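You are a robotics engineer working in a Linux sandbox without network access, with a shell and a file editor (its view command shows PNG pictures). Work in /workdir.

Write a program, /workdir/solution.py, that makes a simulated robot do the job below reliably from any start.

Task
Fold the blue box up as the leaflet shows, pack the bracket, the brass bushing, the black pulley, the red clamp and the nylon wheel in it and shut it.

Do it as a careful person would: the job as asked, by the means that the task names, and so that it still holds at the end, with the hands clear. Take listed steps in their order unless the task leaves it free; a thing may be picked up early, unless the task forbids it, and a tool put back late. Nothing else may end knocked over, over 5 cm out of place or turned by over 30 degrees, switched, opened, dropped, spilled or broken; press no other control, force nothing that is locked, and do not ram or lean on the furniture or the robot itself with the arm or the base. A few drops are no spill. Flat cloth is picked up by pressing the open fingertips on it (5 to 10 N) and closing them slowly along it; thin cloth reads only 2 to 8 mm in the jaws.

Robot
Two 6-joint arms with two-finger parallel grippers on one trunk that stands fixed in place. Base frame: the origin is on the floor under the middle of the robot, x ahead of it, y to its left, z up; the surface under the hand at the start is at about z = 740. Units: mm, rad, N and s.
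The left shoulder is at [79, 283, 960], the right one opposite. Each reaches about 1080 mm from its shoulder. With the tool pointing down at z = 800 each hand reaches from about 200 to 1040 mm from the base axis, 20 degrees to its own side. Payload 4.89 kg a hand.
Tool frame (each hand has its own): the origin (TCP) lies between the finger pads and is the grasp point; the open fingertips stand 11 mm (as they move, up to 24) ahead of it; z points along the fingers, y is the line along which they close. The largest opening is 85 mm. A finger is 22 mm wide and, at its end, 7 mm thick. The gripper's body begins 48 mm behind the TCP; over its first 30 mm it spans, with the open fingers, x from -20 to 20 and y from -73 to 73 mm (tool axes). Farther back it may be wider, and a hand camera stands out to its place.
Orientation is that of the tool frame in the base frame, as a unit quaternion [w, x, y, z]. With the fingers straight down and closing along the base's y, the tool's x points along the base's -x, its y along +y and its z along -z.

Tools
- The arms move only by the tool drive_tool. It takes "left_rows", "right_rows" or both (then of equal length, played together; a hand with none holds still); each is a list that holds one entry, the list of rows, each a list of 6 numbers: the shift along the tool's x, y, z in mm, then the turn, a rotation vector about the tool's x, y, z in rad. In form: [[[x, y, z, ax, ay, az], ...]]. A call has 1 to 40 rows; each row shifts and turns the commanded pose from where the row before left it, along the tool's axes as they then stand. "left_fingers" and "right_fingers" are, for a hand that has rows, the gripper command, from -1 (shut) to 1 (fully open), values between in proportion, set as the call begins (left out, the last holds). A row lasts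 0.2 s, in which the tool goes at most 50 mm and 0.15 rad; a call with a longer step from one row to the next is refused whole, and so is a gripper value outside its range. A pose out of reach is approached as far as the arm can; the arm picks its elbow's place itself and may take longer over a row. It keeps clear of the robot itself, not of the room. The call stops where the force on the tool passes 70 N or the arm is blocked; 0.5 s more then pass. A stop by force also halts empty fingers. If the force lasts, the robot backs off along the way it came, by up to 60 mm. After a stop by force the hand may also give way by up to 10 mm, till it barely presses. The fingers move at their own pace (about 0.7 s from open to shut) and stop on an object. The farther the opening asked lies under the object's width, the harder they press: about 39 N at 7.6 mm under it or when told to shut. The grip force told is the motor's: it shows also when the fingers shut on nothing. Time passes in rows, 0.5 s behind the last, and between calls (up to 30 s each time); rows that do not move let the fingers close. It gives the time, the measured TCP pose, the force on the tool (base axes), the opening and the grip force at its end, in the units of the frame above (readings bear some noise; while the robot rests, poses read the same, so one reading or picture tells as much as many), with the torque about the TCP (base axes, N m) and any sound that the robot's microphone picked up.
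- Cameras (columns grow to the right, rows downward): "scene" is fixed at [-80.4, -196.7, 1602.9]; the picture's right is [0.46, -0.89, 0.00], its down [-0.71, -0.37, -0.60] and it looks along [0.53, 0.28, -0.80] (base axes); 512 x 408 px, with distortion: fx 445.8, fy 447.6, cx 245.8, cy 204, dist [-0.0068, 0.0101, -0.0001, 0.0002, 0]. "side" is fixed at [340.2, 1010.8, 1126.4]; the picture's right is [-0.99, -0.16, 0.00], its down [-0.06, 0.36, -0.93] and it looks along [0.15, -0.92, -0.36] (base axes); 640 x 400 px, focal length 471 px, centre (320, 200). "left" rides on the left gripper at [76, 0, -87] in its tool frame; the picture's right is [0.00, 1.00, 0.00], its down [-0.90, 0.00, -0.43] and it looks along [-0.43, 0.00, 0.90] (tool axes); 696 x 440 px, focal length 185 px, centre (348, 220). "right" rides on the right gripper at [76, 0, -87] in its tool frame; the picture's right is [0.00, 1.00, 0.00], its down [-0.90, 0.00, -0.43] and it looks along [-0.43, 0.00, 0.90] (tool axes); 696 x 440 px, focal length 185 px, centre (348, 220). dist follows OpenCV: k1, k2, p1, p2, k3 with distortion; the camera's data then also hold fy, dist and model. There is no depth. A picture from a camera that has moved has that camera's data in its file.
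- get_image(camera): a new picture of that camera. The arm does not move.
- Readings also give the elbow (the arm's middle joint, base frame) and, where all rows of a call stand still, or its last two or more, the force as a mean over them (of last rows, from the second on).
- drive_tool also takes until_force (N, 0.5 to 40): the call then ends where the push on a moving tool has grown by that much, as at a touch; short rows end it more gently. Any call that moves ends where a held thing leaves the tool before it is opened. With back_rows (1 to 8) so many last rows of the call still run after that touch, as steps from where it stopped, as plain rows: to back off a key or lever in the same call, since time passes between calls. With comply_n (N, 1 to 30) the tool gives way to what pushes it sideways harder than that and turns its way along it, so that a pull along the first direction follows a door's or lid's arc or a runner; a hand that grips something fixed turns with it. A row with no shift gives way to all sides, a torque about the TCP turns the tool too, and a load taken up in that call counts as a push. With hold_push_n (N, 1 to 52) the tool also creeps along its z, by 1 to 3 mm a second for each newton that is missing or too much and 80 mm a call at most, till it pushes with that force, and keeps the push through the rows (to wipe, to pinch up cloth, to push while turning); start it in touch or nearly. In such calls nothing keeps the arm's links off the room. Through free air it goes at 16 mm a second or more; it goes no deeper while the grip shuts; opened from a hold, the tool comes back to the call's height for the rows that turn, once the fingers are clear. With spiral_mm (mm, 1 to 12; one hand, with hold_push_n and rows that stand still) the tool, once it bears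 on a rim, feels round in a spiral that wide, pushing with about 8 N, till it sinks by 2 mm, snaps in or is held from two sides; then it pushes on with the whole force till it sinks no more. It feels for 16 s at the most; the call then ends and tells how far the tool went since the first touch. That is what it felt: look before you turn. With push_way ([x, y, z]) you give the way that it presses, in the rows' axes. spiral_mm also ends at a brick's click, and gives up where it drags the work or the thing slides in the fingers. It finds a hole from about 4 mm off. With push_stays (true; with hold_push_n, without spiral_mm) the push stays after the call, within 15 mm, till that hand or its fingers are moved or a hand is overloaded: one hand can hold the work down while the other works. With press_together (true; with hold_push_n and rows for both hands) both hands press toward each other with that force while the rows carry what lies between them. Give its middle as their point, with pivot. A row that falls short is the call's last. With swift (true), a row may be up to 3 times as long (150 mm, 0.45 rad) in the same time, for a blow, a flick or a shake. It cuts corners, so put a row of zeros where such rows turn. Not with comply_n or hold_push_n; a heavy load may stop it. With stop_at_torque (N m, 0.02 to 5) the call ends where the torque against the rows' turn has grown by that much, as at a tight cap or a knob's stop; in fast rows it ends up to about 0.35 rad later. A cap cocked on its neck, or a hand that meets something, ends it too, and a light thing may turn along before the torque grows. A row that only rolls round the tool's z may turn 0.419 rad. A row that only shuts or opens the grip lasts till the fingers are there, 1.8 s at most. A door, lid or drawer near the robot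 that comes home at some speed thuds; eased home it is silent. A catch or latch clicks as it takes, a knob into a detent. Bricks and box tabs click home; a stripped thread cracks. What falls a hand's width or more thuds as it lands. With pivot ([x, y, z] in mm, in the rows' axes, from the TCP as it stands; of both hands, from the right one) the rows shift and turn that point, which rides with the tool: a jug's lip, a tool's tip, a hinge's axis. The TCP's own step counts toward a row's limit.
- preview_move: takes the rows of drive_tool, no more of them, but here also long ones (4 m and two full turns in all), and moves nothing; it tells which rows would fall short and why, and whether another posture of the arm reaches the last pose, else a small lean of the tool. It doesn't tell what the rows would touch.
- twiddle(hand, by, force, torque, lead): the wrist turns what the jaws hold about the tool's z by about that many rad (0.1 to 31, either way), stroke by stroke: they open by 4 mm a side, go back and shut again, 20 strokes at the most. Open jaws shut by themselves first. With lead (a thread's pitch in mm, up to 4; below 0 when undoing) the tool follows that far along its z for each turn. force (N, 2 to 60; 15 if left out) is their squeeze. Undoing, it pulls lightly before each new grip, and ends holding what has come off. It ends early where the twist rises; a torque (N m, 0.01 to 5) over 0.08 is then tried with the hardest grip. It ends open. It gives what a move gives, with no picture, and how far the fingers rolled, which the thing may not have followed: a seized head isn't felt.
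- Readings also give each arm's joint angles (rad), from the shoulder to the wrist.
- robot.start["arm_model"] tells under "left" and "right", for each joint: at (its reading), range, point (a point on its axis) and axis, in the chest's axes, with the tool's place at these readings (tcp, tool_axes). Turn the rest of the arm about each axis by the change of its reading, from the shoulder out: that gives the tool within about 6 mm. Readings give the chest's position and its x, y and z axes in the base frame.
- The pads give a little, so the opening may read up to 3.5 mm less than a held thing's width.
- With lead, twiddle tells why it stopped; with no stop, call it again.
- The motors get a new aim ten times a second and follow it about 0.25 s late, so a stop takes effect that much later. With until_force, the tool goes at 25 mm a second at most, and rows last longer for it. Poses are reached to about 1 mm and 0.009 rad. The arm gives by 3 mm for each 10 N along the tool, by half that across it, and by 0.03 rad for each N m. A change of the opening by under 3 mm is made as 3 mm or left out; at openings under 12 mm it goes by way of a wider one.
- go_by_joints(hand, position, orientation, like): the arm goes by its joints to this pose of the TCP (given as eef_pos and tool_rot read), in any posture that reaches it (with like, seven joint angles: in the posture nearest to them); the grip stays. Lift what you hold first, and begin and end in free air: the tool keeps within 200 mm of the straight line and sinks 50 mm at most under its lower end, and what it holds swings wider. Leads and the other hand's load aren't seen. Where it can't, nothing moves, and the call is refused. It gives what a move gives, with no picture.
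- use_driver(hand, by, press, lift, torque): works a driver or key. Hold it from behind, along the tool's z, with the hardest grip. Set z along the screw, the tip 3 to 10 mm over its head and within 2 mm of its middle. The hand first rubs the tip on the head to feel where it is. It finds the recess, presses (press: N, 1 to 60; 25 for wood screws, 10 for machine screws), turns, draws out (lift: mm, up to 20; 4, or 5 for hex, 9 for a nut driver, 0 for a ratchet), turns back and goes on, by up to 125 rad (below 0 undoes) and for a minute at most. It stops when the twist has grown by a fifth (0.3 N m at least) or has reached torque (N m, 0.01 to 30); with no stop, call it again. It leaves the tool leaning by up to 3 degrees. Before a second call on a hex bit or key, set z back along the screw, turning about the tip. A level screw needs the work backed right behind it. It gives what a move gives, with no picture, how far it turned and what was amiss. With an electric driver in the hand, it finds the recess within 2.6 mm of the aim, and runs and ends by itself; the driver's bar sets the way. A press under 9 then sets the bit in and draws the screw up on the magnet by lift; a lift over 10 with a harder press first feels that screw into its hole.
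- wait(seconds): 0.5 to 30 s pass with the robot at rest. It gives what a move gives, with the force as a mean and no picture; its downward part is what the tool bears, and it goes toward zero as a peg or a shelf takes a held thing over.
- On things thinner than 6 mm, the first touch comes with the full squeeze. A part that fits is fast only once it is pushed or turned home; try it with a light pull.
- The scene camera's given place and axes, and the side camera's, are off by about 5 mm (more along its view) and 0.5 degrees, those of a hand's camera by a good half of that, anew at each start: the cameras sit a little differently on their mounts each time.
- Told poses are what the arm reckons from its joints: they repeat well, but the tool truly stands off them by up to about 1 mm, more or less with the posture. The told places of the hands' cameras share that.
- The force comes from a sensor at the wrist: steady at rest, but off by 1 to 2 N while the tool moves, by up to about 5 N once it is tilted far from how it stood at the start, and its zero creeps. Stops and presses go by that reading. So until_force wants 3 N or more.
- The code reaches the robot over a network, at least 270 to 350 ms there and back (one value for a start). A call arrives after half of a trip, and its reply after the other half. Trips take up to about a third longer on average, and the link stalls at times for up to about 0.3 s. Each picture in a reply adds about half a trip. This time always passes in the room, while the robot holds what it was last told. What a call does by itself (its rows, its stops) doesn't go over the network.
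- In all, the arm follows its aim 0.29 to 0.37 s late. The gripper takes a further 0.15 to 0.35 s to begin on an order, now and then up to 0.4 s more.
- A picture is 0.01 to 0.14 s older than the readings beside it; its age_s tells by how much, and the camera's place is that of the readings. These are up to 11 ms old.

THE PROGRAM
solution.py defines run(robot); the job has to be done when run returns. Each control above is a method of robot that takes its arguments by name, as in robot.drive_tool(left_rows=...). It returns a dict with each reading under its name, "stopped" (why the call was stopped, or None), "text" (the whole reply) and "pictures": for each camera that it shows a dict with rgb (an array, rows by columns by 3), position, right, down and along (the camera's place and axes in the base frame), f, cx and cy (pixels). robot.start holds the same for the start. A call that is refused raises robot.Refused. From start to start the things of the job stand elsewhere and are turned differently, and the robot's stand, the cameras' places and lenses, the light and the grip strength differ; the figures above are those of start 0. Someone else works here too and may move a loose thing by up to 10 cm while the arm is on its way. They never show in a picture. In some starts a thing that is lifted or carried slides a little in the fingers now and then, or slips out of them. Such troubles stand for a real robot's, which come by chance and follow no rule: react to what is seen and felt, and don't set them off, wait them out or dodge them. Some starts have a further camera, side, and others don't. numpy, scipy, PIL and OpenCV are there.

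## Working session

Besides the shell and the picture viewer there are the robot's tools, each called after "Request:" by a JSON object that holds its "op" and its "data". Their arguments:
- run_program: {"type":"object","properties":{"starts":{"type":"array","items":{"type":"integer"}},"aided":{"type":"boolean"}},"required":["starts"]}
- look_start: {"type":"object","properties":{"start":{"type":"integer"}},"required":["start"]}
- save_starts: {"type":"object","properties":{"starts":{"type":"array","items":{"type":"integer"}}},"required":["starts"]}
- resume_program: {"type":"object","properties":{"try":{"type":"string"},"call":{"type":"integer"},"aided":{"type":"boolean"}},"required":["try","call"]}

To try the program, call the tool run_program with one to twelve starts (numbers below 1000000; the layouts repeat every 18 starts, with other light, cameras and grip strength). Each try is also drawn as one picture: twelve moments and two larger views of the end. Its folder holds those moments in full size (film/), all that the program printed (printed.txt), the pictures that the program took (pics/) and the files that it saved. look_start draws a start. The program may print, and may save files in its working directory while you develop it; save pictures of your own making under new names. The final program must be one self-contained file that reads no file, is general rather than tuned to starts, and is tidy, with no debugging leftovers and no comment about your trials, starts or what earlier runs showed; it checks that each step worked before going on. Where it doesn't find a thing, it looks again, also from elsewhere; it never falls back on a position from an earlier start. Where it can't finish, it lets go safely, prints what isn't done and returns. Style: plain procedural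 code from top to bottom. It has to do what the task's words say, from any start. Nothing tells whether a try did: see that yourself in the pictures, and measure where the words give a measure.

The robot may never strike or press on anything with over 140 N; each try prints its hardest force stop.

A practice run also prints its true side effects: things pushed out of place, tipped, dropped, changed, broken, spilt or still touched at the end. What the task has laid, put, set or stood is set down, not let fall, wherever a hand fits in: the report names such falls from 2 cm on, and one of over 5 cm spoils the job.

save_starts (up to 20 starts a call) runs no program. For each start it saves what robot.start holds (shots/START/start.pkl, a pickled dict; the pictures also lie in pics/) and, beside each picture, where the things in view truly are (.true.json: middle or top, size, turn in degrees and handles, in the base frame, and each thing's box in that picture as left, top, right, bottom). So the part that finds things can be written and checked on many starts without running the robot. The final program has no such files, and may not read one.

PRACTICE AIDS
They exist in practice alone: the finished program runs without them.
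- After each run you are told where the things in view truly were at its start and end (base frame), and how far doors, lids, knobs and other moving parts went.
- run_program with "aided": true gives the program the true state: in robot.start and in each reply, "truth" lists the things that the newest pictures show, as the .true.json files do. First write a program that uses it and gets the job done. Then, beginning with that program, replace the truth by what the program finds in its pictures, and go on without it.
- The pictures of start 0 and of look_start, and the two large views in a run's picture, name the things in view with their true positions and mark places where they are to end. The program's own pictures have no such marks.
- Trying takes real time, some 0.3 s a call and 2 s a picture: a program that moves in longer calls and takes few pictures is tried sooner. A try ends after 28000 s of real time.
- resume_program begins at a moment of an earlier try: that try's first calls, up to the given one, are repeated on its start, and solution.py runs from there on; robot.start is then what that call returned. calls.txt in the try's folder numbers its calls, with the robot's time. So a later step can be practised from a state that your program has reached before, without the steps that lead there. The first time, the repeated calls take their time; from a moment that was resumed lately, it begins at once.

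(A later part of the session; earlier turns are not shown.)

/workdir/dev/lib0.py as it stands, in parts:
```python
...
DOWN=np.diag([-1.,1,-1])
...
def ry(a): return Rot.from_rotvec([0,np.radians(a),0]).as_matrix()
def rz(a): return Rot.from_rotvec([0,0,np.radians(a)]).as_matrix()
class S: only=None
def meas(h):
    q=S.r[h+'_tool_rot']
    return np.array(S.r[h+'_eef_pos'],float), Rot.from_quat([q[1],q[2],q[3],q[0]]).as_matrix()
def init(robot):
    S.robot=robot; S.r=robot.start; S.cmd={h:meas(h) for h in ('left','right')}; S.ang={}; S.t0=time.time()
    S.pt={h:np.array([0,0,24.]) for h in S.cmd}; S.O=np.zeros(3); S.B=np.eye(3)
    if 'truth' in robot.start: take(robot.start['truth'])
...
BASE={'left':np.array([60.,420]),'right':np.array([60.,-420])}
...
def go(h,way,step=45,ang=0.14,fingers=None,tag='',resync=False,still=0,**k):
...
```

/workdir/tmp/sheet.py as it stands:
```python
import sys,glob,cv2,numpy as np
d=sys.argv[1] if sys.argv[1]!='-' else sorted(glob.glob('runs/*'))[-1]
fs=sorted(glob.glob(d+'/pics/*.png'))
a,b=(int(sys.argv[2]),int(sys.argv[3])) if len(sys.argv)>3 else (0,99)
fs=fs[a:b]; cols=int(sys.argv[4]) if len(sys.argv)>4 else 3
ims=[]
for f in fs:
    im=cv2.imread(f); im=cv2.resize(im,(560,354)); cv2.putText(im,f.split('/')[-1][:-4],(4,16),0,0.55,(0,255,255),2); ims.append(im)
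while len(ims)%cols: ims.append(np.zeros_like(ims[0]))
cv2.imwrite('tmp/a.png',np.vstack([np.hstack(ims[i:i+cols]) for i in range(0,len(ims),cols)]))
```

Request:
{"op": "run_program", "data": {"starts": [0,4], "aided": true}}

```text
start 0: the program ran to its end; ended at 72 s after 42 calls; force stops 0; side effects: none; picture: runs/035_start0/film.png
truly, at the start (base frame, mm): blue box middle [477.0, 211.0, 741.0], turned -1.0 degrees; bracket middle [321.0, -49.0, 749.0], turned -91.0 degrees; blue box inside top [477.0, 213.0, 743.0], turned -1.0 degrees; brass bushing middle [260.0, 42.0, 750.0], turned 122.0 degrees; black pulley middle [518.0, -90.0, 749.0], turned -85.0 degrees; red clamp middle [452.0, -150.0, 749.0], turned 9.0 degrees; nylon wheel middle [359.0, -265.0, 750.0], turned -138.0 degrees; box leaflet middle [752.0, 205.0, 873.0], turned -107.0 degrees; blue box right back ear middle [595.0, 320.0, 741.0], turned to 0.0 degrees (shut 90.0, open 0.0); blue box right lid wing middle [588.0, 430.0, 741.0], turned to 0.0 degrees (shut 90.0, open 0.0); blue box right side middle [593.0, 209.0, 741.0], turned to 0.0 degrees (shut 90.0, open 0.0); graduated collar middle [742.0, 624.0, 783.0], turned -90.0 degrees; blue box lid middle [482.0, 429.0, 741.0], turned to 0.0 degrees (shut 90.0, open 0.0); blue box back wall middle [479.0, 323.0, 741.0], turned to -0.0 degrees (shut 90.0, open 0.0); blue box lid flap middle [484.0, 530.0, 741.0], turned to 0.0 degrees (shut 90.0, open 0.0); small handwheel middle [729.0, 686.0, 783.0], turned -90.0 degrees
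truly, at the end (base frame, mm): blue box middle [477.0, 211.0, 741.0], turned -1.0 degrees; bracket middle [321.0, -49.0, 749.0], turned -91.0 degrees; blue box inside top [477.0, 213.0, 743.0], turned -1.0 degrees; brass bushing middle [260.0, 42.0, 750.0], turned 122.0 degrees; black pulley middle [551.0, -183.0, 749.0], turned -83.0 degrees; red clamp middle [452.0, -150.0, 749.0], turned 9.0 degrees; nylon wheel middle [359.0, -265.0, 750.0], turned -138.0 degrees; blue box lid flap middle [484.0, 530.0, 741.0], turned to 0.0 degrees (shut 90.0, open 0.0); green work shirt middle [535.0, -544.0, 781.0], its own corners (two of the hem, then the upper outer ends) [[399.0, -500.0, 742.0], [535.0, -526.0, 741.0], [449.0, -621.0, 743.0], [465.0, -465.0, 741.0]], the middle of its top edge [674.0, -553.0, 749.0], 13% lying open; bronze half nut middle [518.0, 628.0, 761.0], turned -90.0 degrees; blue box lid middle [482.0, 429.0, 741.0], turned to 0.0 degrees (shut 90.0, open 0.0); black thumb nut middle [470.0, 628.0, 754.0], turned -90.0 degrees; blue box inner wall middle [474.0, 45.0, 741.0], turned to 0.0 degrees (shut 90.0, open 0.0); blue box left lid wing middle [376.0, 434.0, 741.0], turned to 0.0 degrees (shut 90.0, open 0.0); blue box right lid wing middle [588.0, 430.0, 741.0], turned to 0.0 degrees (shut 90.0, open 0.0); bronze half nut middle [518.0, 688.0, 761.0], turned -90.0 degrees
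truly, parts that move: blue box right back ear turns from 90 (shut) to 0 (open) degrees: 0 at the start, 0 to 0 on the way, 0 at the end; blue box right lid wing turns from 90 (shut) to 0 (open) degrees: 0 at the start, 0 to 0 on the way, 0 at the end; blue box right side turns from 90 (shut) to 0 (open) degrees: 0 at the start, 0 to 0 on the way, 0 at the end; blue box lid turns from 90 (shut) to 0 (open) degrees: 0 at the start, 0 to 0 on the way, 0 at the end; blue box back wall turns from 90 (shut) to 0 (open) degrees: -0 at the start, -0 to -0 on the way, -0 at the end; blue box lid flap turns from 90 (shut) to 0 (open) degrees: 0 at the start, 0 to 0 on the way, 0 at the end; blue box inner wall turns from 90 (shut) to 0 (open) degrees: 0 at the start, 0 to 0 on the way, 0 at the end; blue box left lid wing turns from 90 (shut) to 0 (open) degrees: 0 at the start, 0 to 0 on the way, 0 at the end
5.2  
  14.0 s          left  tip [ 640.2  200.4 1150.2] err [0.2 0.2 0.1] rot [-0.1  0.   0.2] F [0.  0.1 0.2] w 85.2  
  18.5 s          left  tip [ 560.7  100.3 1149.3] err [ 0.3  0.4 -0.8] rot [0.  0.1 0.3] F [-0.1  0.2 -0.2] w 85.2  
  22.6            left  tip [ 480.2  501.  1080.4] err [0.2 1.  0.4] rot [0.2 0.1 0.1] F [ 0.1 -0.6  0. ] w 85.2  
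  25.6 s          right tip [ 519.3 -100.5 1150.4] err [-0.8 -0.5  0.3] rot [-0.1  0.   0.2] F [ 0.2  1.5 -0.8] w 85.2  
  29.4 s          right tip [ 619.3 -100.1 1149.4] err [-0.5 -0.4 -0.6] rot [ 0.1 -0.1  0.1] F [-1.3  1.5  0.1] w 85.2  
  33.9 s          right tip [ 560.    59.8 1149.8] err [-0.4 -0.6 -0.4] rot [-0.3  0.2  0. ] F [ 0.  -0.2  0.6] w 85.2  
  37.7 top bracket right tip [320.8 -48.4 959.9] err [ 0.   0.1 -0.1] rot [ 0.2 -0.   0.2] F [0.3 1.4 0.7] w 85.2  
  40.5            right tip [320.8 -48.9 800. ] err [-0.2  0.1  0. ] rot [ 0.  -0.  -0.2] F [0.4 0.  0.1] w 85.2  
  42.5            right tip [320.7 -49.4 860.5] err [-0.3 -0.4  0.5] rot [ 0.   0.  -0.2] F [-0.1  0.4 -0.9] w 85.2  
  44.8 top brass bushing right tip [260.5  42.1 959.7] err [ 0.3 -0.1 -0.4] rot [0.1 0.1 0. ] F [-0.2  0.9  0.4] w 85.2  
  47.7            right tip [260.1  41.7 799.8] err [ 0.1 -0.3 -0.2] rot [ 0.1 -0.1 -0.2] F [ 1.1 -0.1  0.2] w 85.2  
  49.8            right tip [259.9  41.1 859.6] err [-0.1 -0.9 -0.4] rot [ 0.1 -0.1 -0.2] F [ 0.8  0.1 -0.9] w 85.2  
  52.4 top black pulley right tip [518.7 -90.1 959.6] err [ 0.8 -0.2 -0.4] rot [ 0.1 -0.  -0. ] F [-1.2  1.1  1.2] w 85.2  
  55.3            right tip [518.6 -90.  799.5] err [ 0.6  0.  -0.5] rot [0.  0.  0.1] F [0.1 0.5 0.2] w 85.2  
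  57.4            right tip [518.1 -90.  860.6] err [0.1 0.  0.6] rot [ 0.  -0.1  0.1] F [ 0.4  0.8 -0.5] w 85.2  
  59.6 top red clamp right tip [ 452.5 -149.7  960.7] err [0.1 0.2 0.6] rot [-0.1  0.2  0. ] F [-0.8  1.5 -0.1] w 85.2  
  62.4            right tip [ 452.1 -150.3  800. ] err [ 0.1 -0.3  0. ] rot [ 0.  -0.1  0.1] F [0.  0.  0.1] w 85.2  
  64.4            right tip [ 451.8 -150.3  859.7] err [-0.2 -0.3 -0.3] rot [ 0.  -0.2  0.1] F [ 0.5  0.1 -1.5] w 85.2  
  66.7 top nylon wheel right tip [ 359.3 -265.2  959.9] err [ 0.3 -0.3 -0.1] rot [ 0.1 -0.  -0.1] F [-0.4  1.6  0.5] w 85.2  
  69.7            right tip [ 359.9 -264.9  800.6] err [0.9 0.1 0.6] rot [-0.1  0.2  0. ] F [ 0.3  0.6 -0.3] w 85.2  
  71.7            right tip [ 359.5 -265.2  860.3] err [ 0.5 -0.2  0.3] rot [-0.1  0.1  0. ] F [ 0.8  0.3 -0.4] w 85.2

start 4: the program crashed; ended at 36 s after 18 calls; force stops 0; side effects: none; picture: runs/035_start4/film.png
truly, at the start (base frame, mm): blue box middle [655.0, 92.0, 741.0], turned 50.0 degrees; bracket middle [892.0, -226.0, 749.0], turned 87.0 degrees; blue box inside top [653.0, 93.0, 743.0], turned 50.0 degrees; brass bushing middle [759.0, -152.0, 750.0], turned -108.0 degrees; black pulley middle [968.0, 106.0, 749.0], turned -72.0 degrees; red clamp middle [828.0, -190.0, 749.0], turned 113.0 degrees; nylon wheel middle [850.0, -56.0, 750.0], turned 55.0 degrees; blue box right back ear middle [644.0, 252.0, 741.0], turned to 0.0 degrees (shut 90.0, open 0.0); blue box right lid wing middle [554.0, 315.0, 741.0], turned to 0.0 degrees (shut 90.0, open 0.0); blue box back wall middle [569.0, 164.0, 741.0], turned to -0.0 degrees (shut 90.0, open 0.0); blue box lid middle [488.0, 232.0, 741.0], turned to 0.0 degrees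 (shut 90.0, open 0.0); blue box right side middle [729.0, 181.0, 741.0], turned to 0.0 degrees (shut 90.0, open 0.0); blue box lid flap middle [410.0, 297.0, 741.0], turned to 0.0 degrees (shut 90.0, open 0.0); blue box left lid wing middle [417.0, 153.0, 741.0], turned to 0.0 degrees (shut 90.0, open 0.0); blue box left back ear middle [495.0, 75.0, 741.0], turned to 0.0 degrees (shut 90.0, open 0.0); bronze half nut middle [453.0, 492.0, 761.0], turned -45.0 degrees
truly, at the end (base frame, mm): blue box middle [655.0, 92.0, 741.0], turned 50.0 degrees; bracket middle [892.0, -226.0, 749.0], turned 87.0 degrees; blue box inside top [653.0, 93.0, 743.0], turned 50.0 degrees; brass bushing middle [759.0, -152.0, 750.0], turned -108.0 degrees; black pulley middle [968.0, 106.0, 749.0], turned -72.0 degrees; red clamp middle [828.0, -190.0, 749.0], turned 113.0 degrees; nylon wheel middle [850.0, -56.0, 750.0], turned 55.0 degrees; blue box inner wall middle [782.0, -15.0, 741.0], turned to -0.0 degrees (shut 90.0, open 0.0); blue box wall top middle [761.0, 3.0, 741.0], turned to -0.0 degrees (shut 90.0, open 0.0); blue box left front ear middle [666.0, -69.0, 741.0], turned to -0.0 degrees (shut 90.0, open 0.0); blue box front wall middle [740.0, 21.0, 741.0], turned to -0.0 degrees (shut 90.0, open 0.0); blue box right front ear middle [815.0, 109.0, 741.0], turned to -0.0 degrees (shut 90.0, open 0.0); blue box left side middle [580.0, 3.0, 741.0], turned to 0.0 degrees (shut 90.0, open 0.0); bronze half nut middle [453.0, 492.0, 761.0], turned -45.0 degrees; bronze half nut middle [410.0, 535.0, 761.0], turned -45.0 degrees; black thumb nut middle [419.0, 458.0, 754.0], turned -45.0 degrees
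truly, parts that move: blue box right back ear turns from 90 (shut) to 0 (open) degrees: 0 at the start, 0 to 0 on the way, 0 at the end; blue box right lid wing turns from 90 (shut) to 0 (open) degrees: 0 at the start, 0 to 0 on the way, 0 at the end; blue box back wall turns from 90 (shut) to 0 (open) degrees: -0 at the start, -0 to -0 on the way, -0 at the end; blue box lid turns from 90 (shut) to 0 (open) degrees: 0 at the start, 0 to 0 on the way, 0 at the end; blue box right side turns from 90 (shut) to 0 (open) degrees: 0 at the start, 0 to 0 on the way, 0 at the end; blue box lid flap turns from 90 (shut) to 0 (open) degrees: 0 at the start, 0 to 0 on the way, 0 at the end; blue box left lid wing turns from 90 (shut) to 0 (open) degrees: 0 at the start, 0 to 0 on the way, 0 at the end; blue box left back ear turns from 90 (shut) to 0 (open) degrees: 0 at the start, 0 to 0 on the way, 0 at the end
   1.8            left  tip [ 591.8  283.2 1049.7] err [ 0.2 -0.4 -0.3] rot [0. 0. 0.] F [ 0.7  1.3 -0.2] w 85.2  
   4.0            left  tip [ 479.8  499.7 1080.3] err [-0.2 -0.3  0.3] rot [ 0.2 -0.1  0. ] F [0.5 0.5 0.3] w 85.2  
   5.4            right tip [ 619.3 -341.  1050.2] err [0.  0.7 0.2] rot [-0.  -0.1  0. ] F [ 0.2  0.3 -0.7] w 85.2  
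   7.3            right tip [ 480.  -499.1 1080.5] err [0.  0.9 0.5] rot [-0.1 -0.2  0.1] F [-0.2 -0.2 -0.2] w 85.2  
  10.3 s          left  tip [ 519.7  330.1 1149.9] err [-0.4  0.3 -0.1] rot [-0.1 -0.1  0.1] F [ 1.4  0.7 -0.5] w 85.2  
  13.8 s          left  tip [ 639.8  200.3 1149.6] err [-0.2  0.3 -0.5] rot [-0.2  0.   0.2] F [0.6 1.6 0.7] w 85.2  
  18.0 s          left  tip [ 559.7  101.  1149.3] err [-0.3  0.6 -0.6] rot [-0.  -0.2  0. ] F [-0.2  2.   1.4] w 85.2  
  21.9            left  tip [ 479.5  500.6 1080.1] err [-0.5  0.6  0.1] rot [-0.  -0.1  0.1] F [0.1 0.5 0.6] w 85.2  
  24.9 s          right tip [ 520.   -98.8 1149.7] err [-0.2  0.6 -0.2] rot [ 0.1 -0.2  0.2] F [ 0.  -0.3 -0.7] w 85.2  
  28.3 s          right tip [ 619.8 -100.1 1149.9] err [-0.2  0.1 -0.2] rot [-0.1  0.  -0. ] F [ 0.2 -0.4 -0.1] w 85.2  
  32.6 s          right tip [ 559.8   60.2 1149.9] err [-0.1  0.1 -0.2] rot [ 0.1  0.1 -0.1] F [-0.2 -0.5  0.2] w 85.2  
  36.1 top bracket right tip [ 786.1 -152.2 1012.3] err [-106.5   89.1   54.7] rot [  7.7  -3.8 -19.1] F [ 0.  -0.3  0.3] w 85.2  ['right hand out of reach, approached as far as the arm can: row 9 (row 9: joint 3 at its end (1 is at the shoulder); short by 22.0 mm and 0.052 rad)']
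Traceback (most recent call last):
  File "solution.py", line 175, in run
    view('right',[*c,960],20,tag='top '+n)
    ~~~~^^^^^^^^^^^^^^^^^^^^^^^^^^^^^^^^^^
  File "solution.py", line 155, in view
    go(h,list(via)+[(cam,R)],still=1,fingers=1,tag=tag)
    ~~^^^^^^^^^^^^^^^^^^^^^^^^^^^^^^^^^^^^^^^^^^^^^^^^^
  File "solution.py", line 75, in go
    if 'out of reach' in S.r['text']: raise RuntimeError('reach')
                                      ^^^^^^^^^^^^^^^^^^^^^^^^^^^
RuntimeError: reach
```

```bash
cd /workdir; python tmp/sheet.py runs/035_start0 0 16 4; ls runs/035_start0 runs/035_start0/pics | head -20; cat runs/035_start0/pics/$(ls runs/035_start0/pics | grep json | head -1) | cut -c1-600
```

```text
runs/035_start0:
calls.txt
film
film.png
log.json
pics
printed.txt
solution.py

runs/035_start0/pics:
000_left.json
000_left.png
000_right.json
000_right.png
000_scene.json
000_scene.png
000_side.json
000_side.png
007_left.json
007_left.png
{"position": [622.5, 374.4, 1065.9], "right": [-0.0004, 1.0, 0.0021], "down": [0.902, -0.0005, 0.4319], "along": [0.4319, 0.0021, -0.902], "f": 185.3, "cx": 348.0, "cy": 220.0, "age_s": 0.114}
```

View /workdir/tmp/a.png

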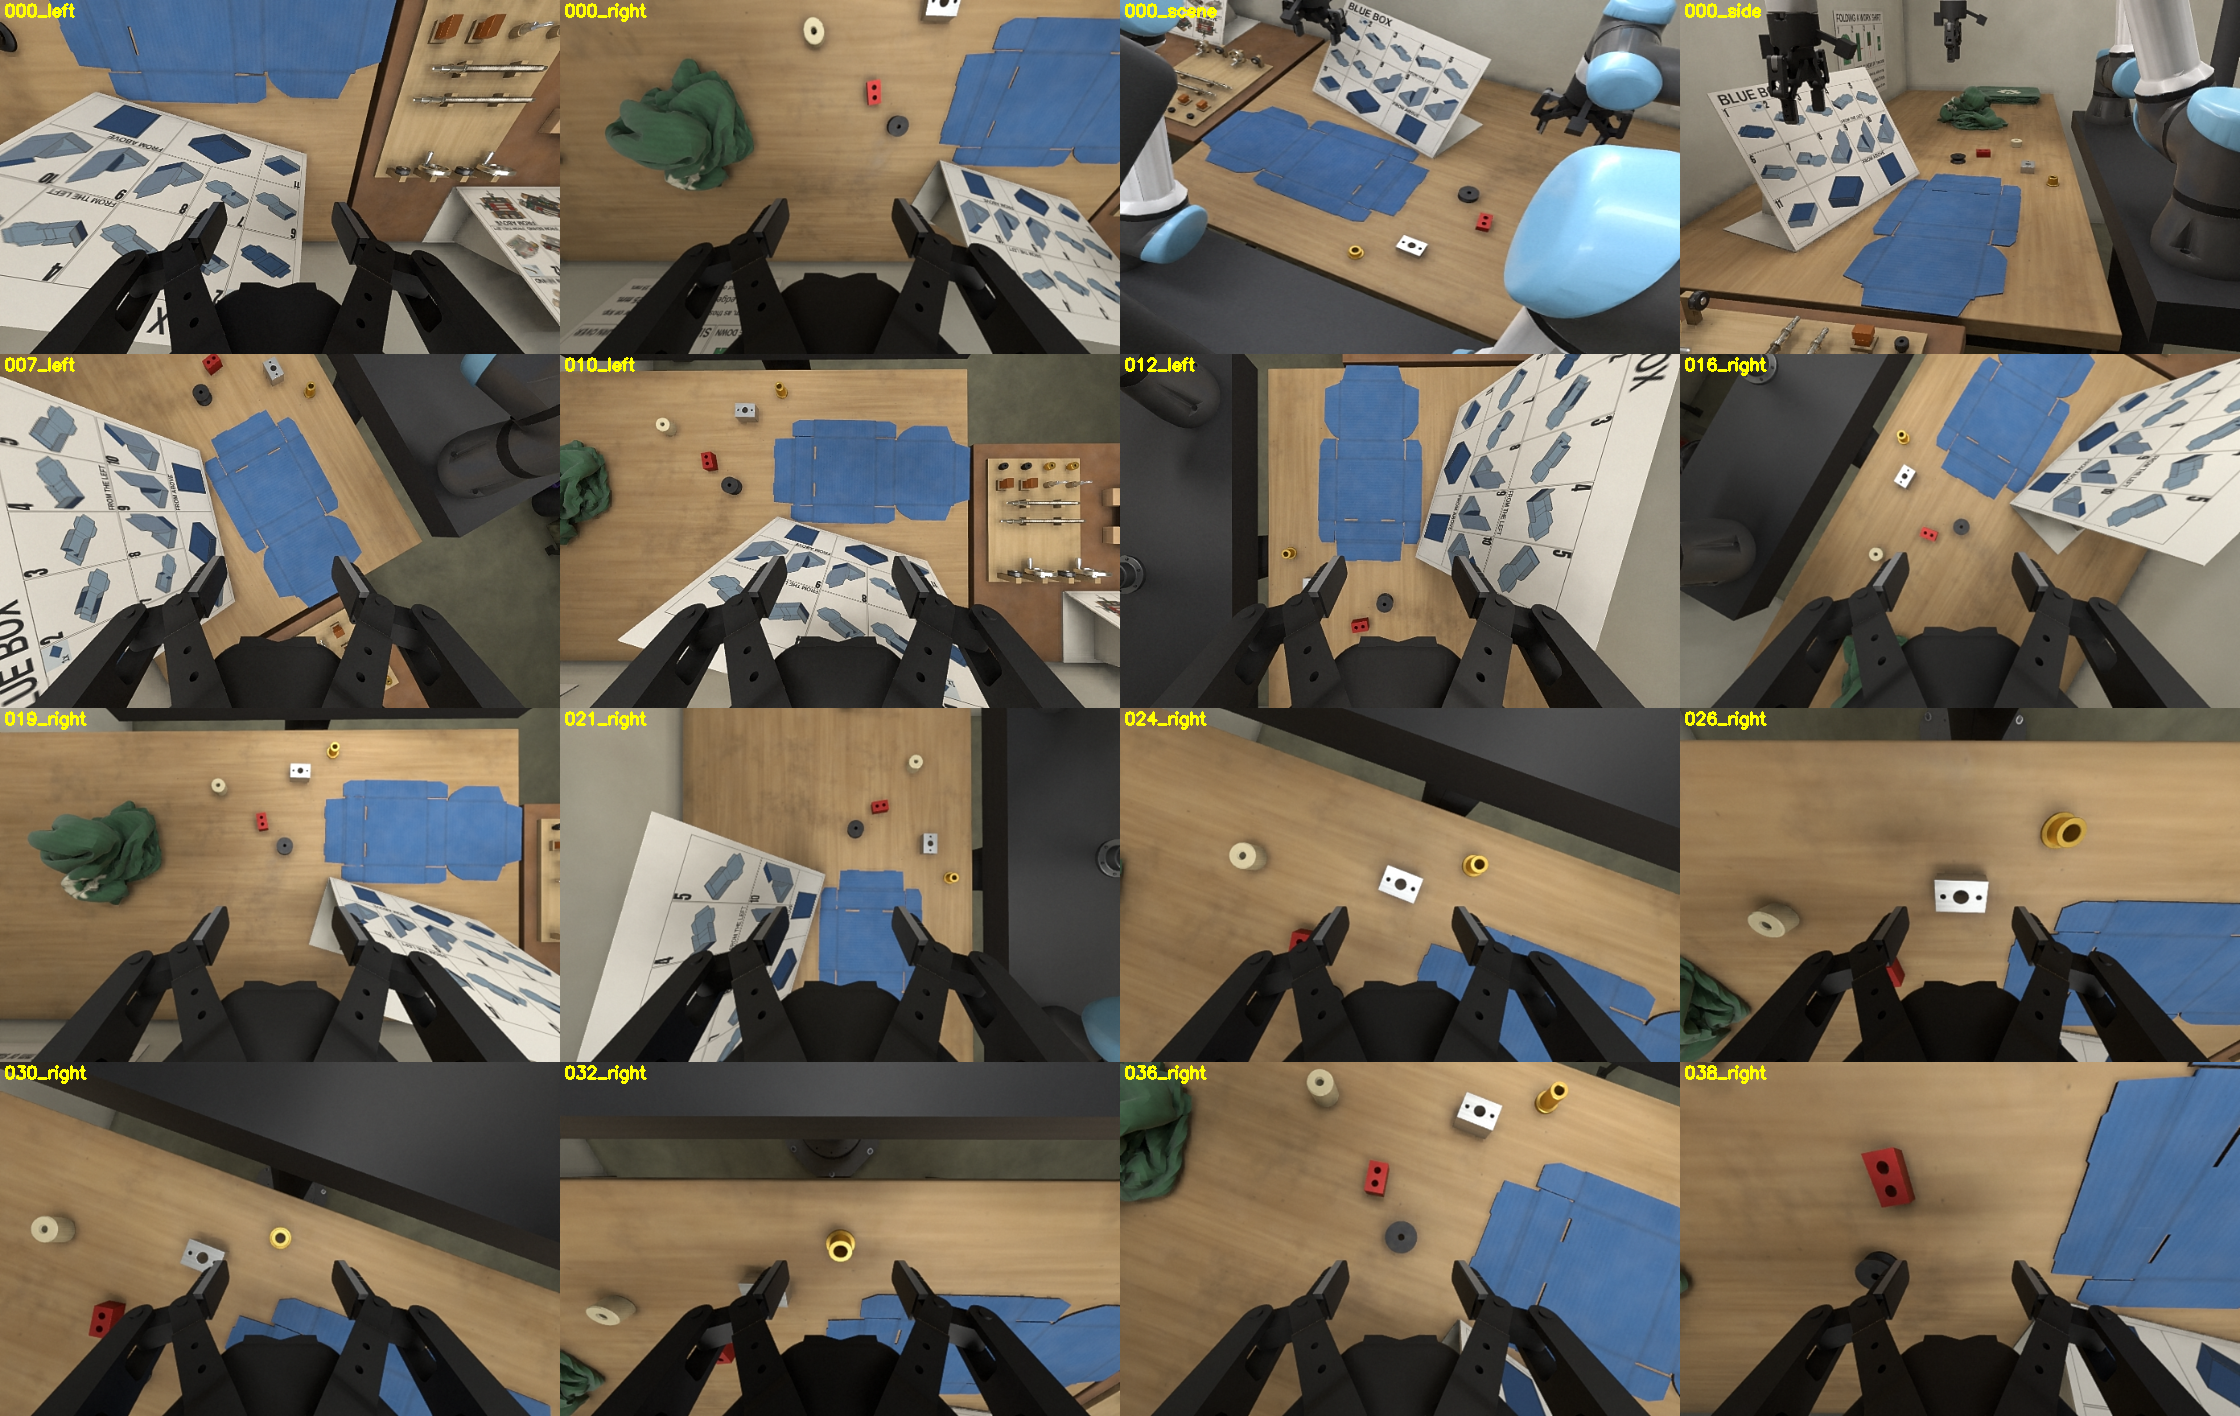

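```bash
cd /workdir; cat > dev/e29.py <<'E'
import builtins
def print(*a,**k): pass
CAM=np.array([76.,0,-87])
def view(h,cam,yaw,tilt=25.5,via=(),tag=''):
    R=rz(yaw)@ry(tilt)@DOWN; S.pt[h]=CAM
    go(h,list(via)+[(cam,R)],still=1,fingers=1,tag=tag)
    shot(h,tag)
def shot(h,tag):
    g=S.robot.get_image(camera=h); p,R=meas(h)
    for x in g['truth']['things'] if isinstance(g['truth'],dict) else g['truth']: S.all[x['name']]=x
    S.log.append(dict(tag=tag,hand=h,p=p.tolist(),R=R.tolist(),w=S.r[h+'_grip_width'],truth={k:(v['centre'],v['yaw']) for k,v in S.all.items() if 'yaw' in v and 'centre' in v}))
def park(h):
    s=1 if h=='left' else -1; S.pt[h]=np.zeros(3)
    go(h,[([480,500*s,1080],DOWN)])
def run(robot):
    init(robot); S.log=[]; S.all={}
    for h in ('left','right'):
        S.pt[h]=np.zeros(3); p,R=S.cmd[h]; go(h,[([p[0]-20,p[1],max(p[2],1050)],R)]); park(h)
    view('left',[520,330,1150],60,tag='s'); view('left',[640,200,1150],0,tag='s'); view('left',[560,100,1150],-90,tag='s'); park('left')
    view('right',[520,-100,1150],-60,tag='s'); view('right',[620,-100,1150],0,tag='s'); view('right',[560,60,1150],90,tag='s')
    try:
        S.pt['right']=np.zeros(3); go('right',[([450,-100,950],DOWN)])
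        for n,yaw in (('bracket',20),('brass bushing',-20),('black pulley',40),('red clamp',0),('nylon wheel',30)):
            if n not in S.all: continue
            c=np.array(S.all[n]['centre'][:2]); R=rz(yaw)@DOWN
            if np.linalg.norm(c-BASE['right'])>880: continue
            go('right',[([*c,860],R),([*c,805],R)],still=1); shot('right','pre '+n)
            go('right',[([*c,860],R)])
    except RuntimeError: builtins.print('reach')
    finally:
        json.dump(dict(log=S.log,truth=S.all),open('log.json','w'))
E
cat dev/lib0.py dev/e29.py > solution.py
```

```text
(no output)
```

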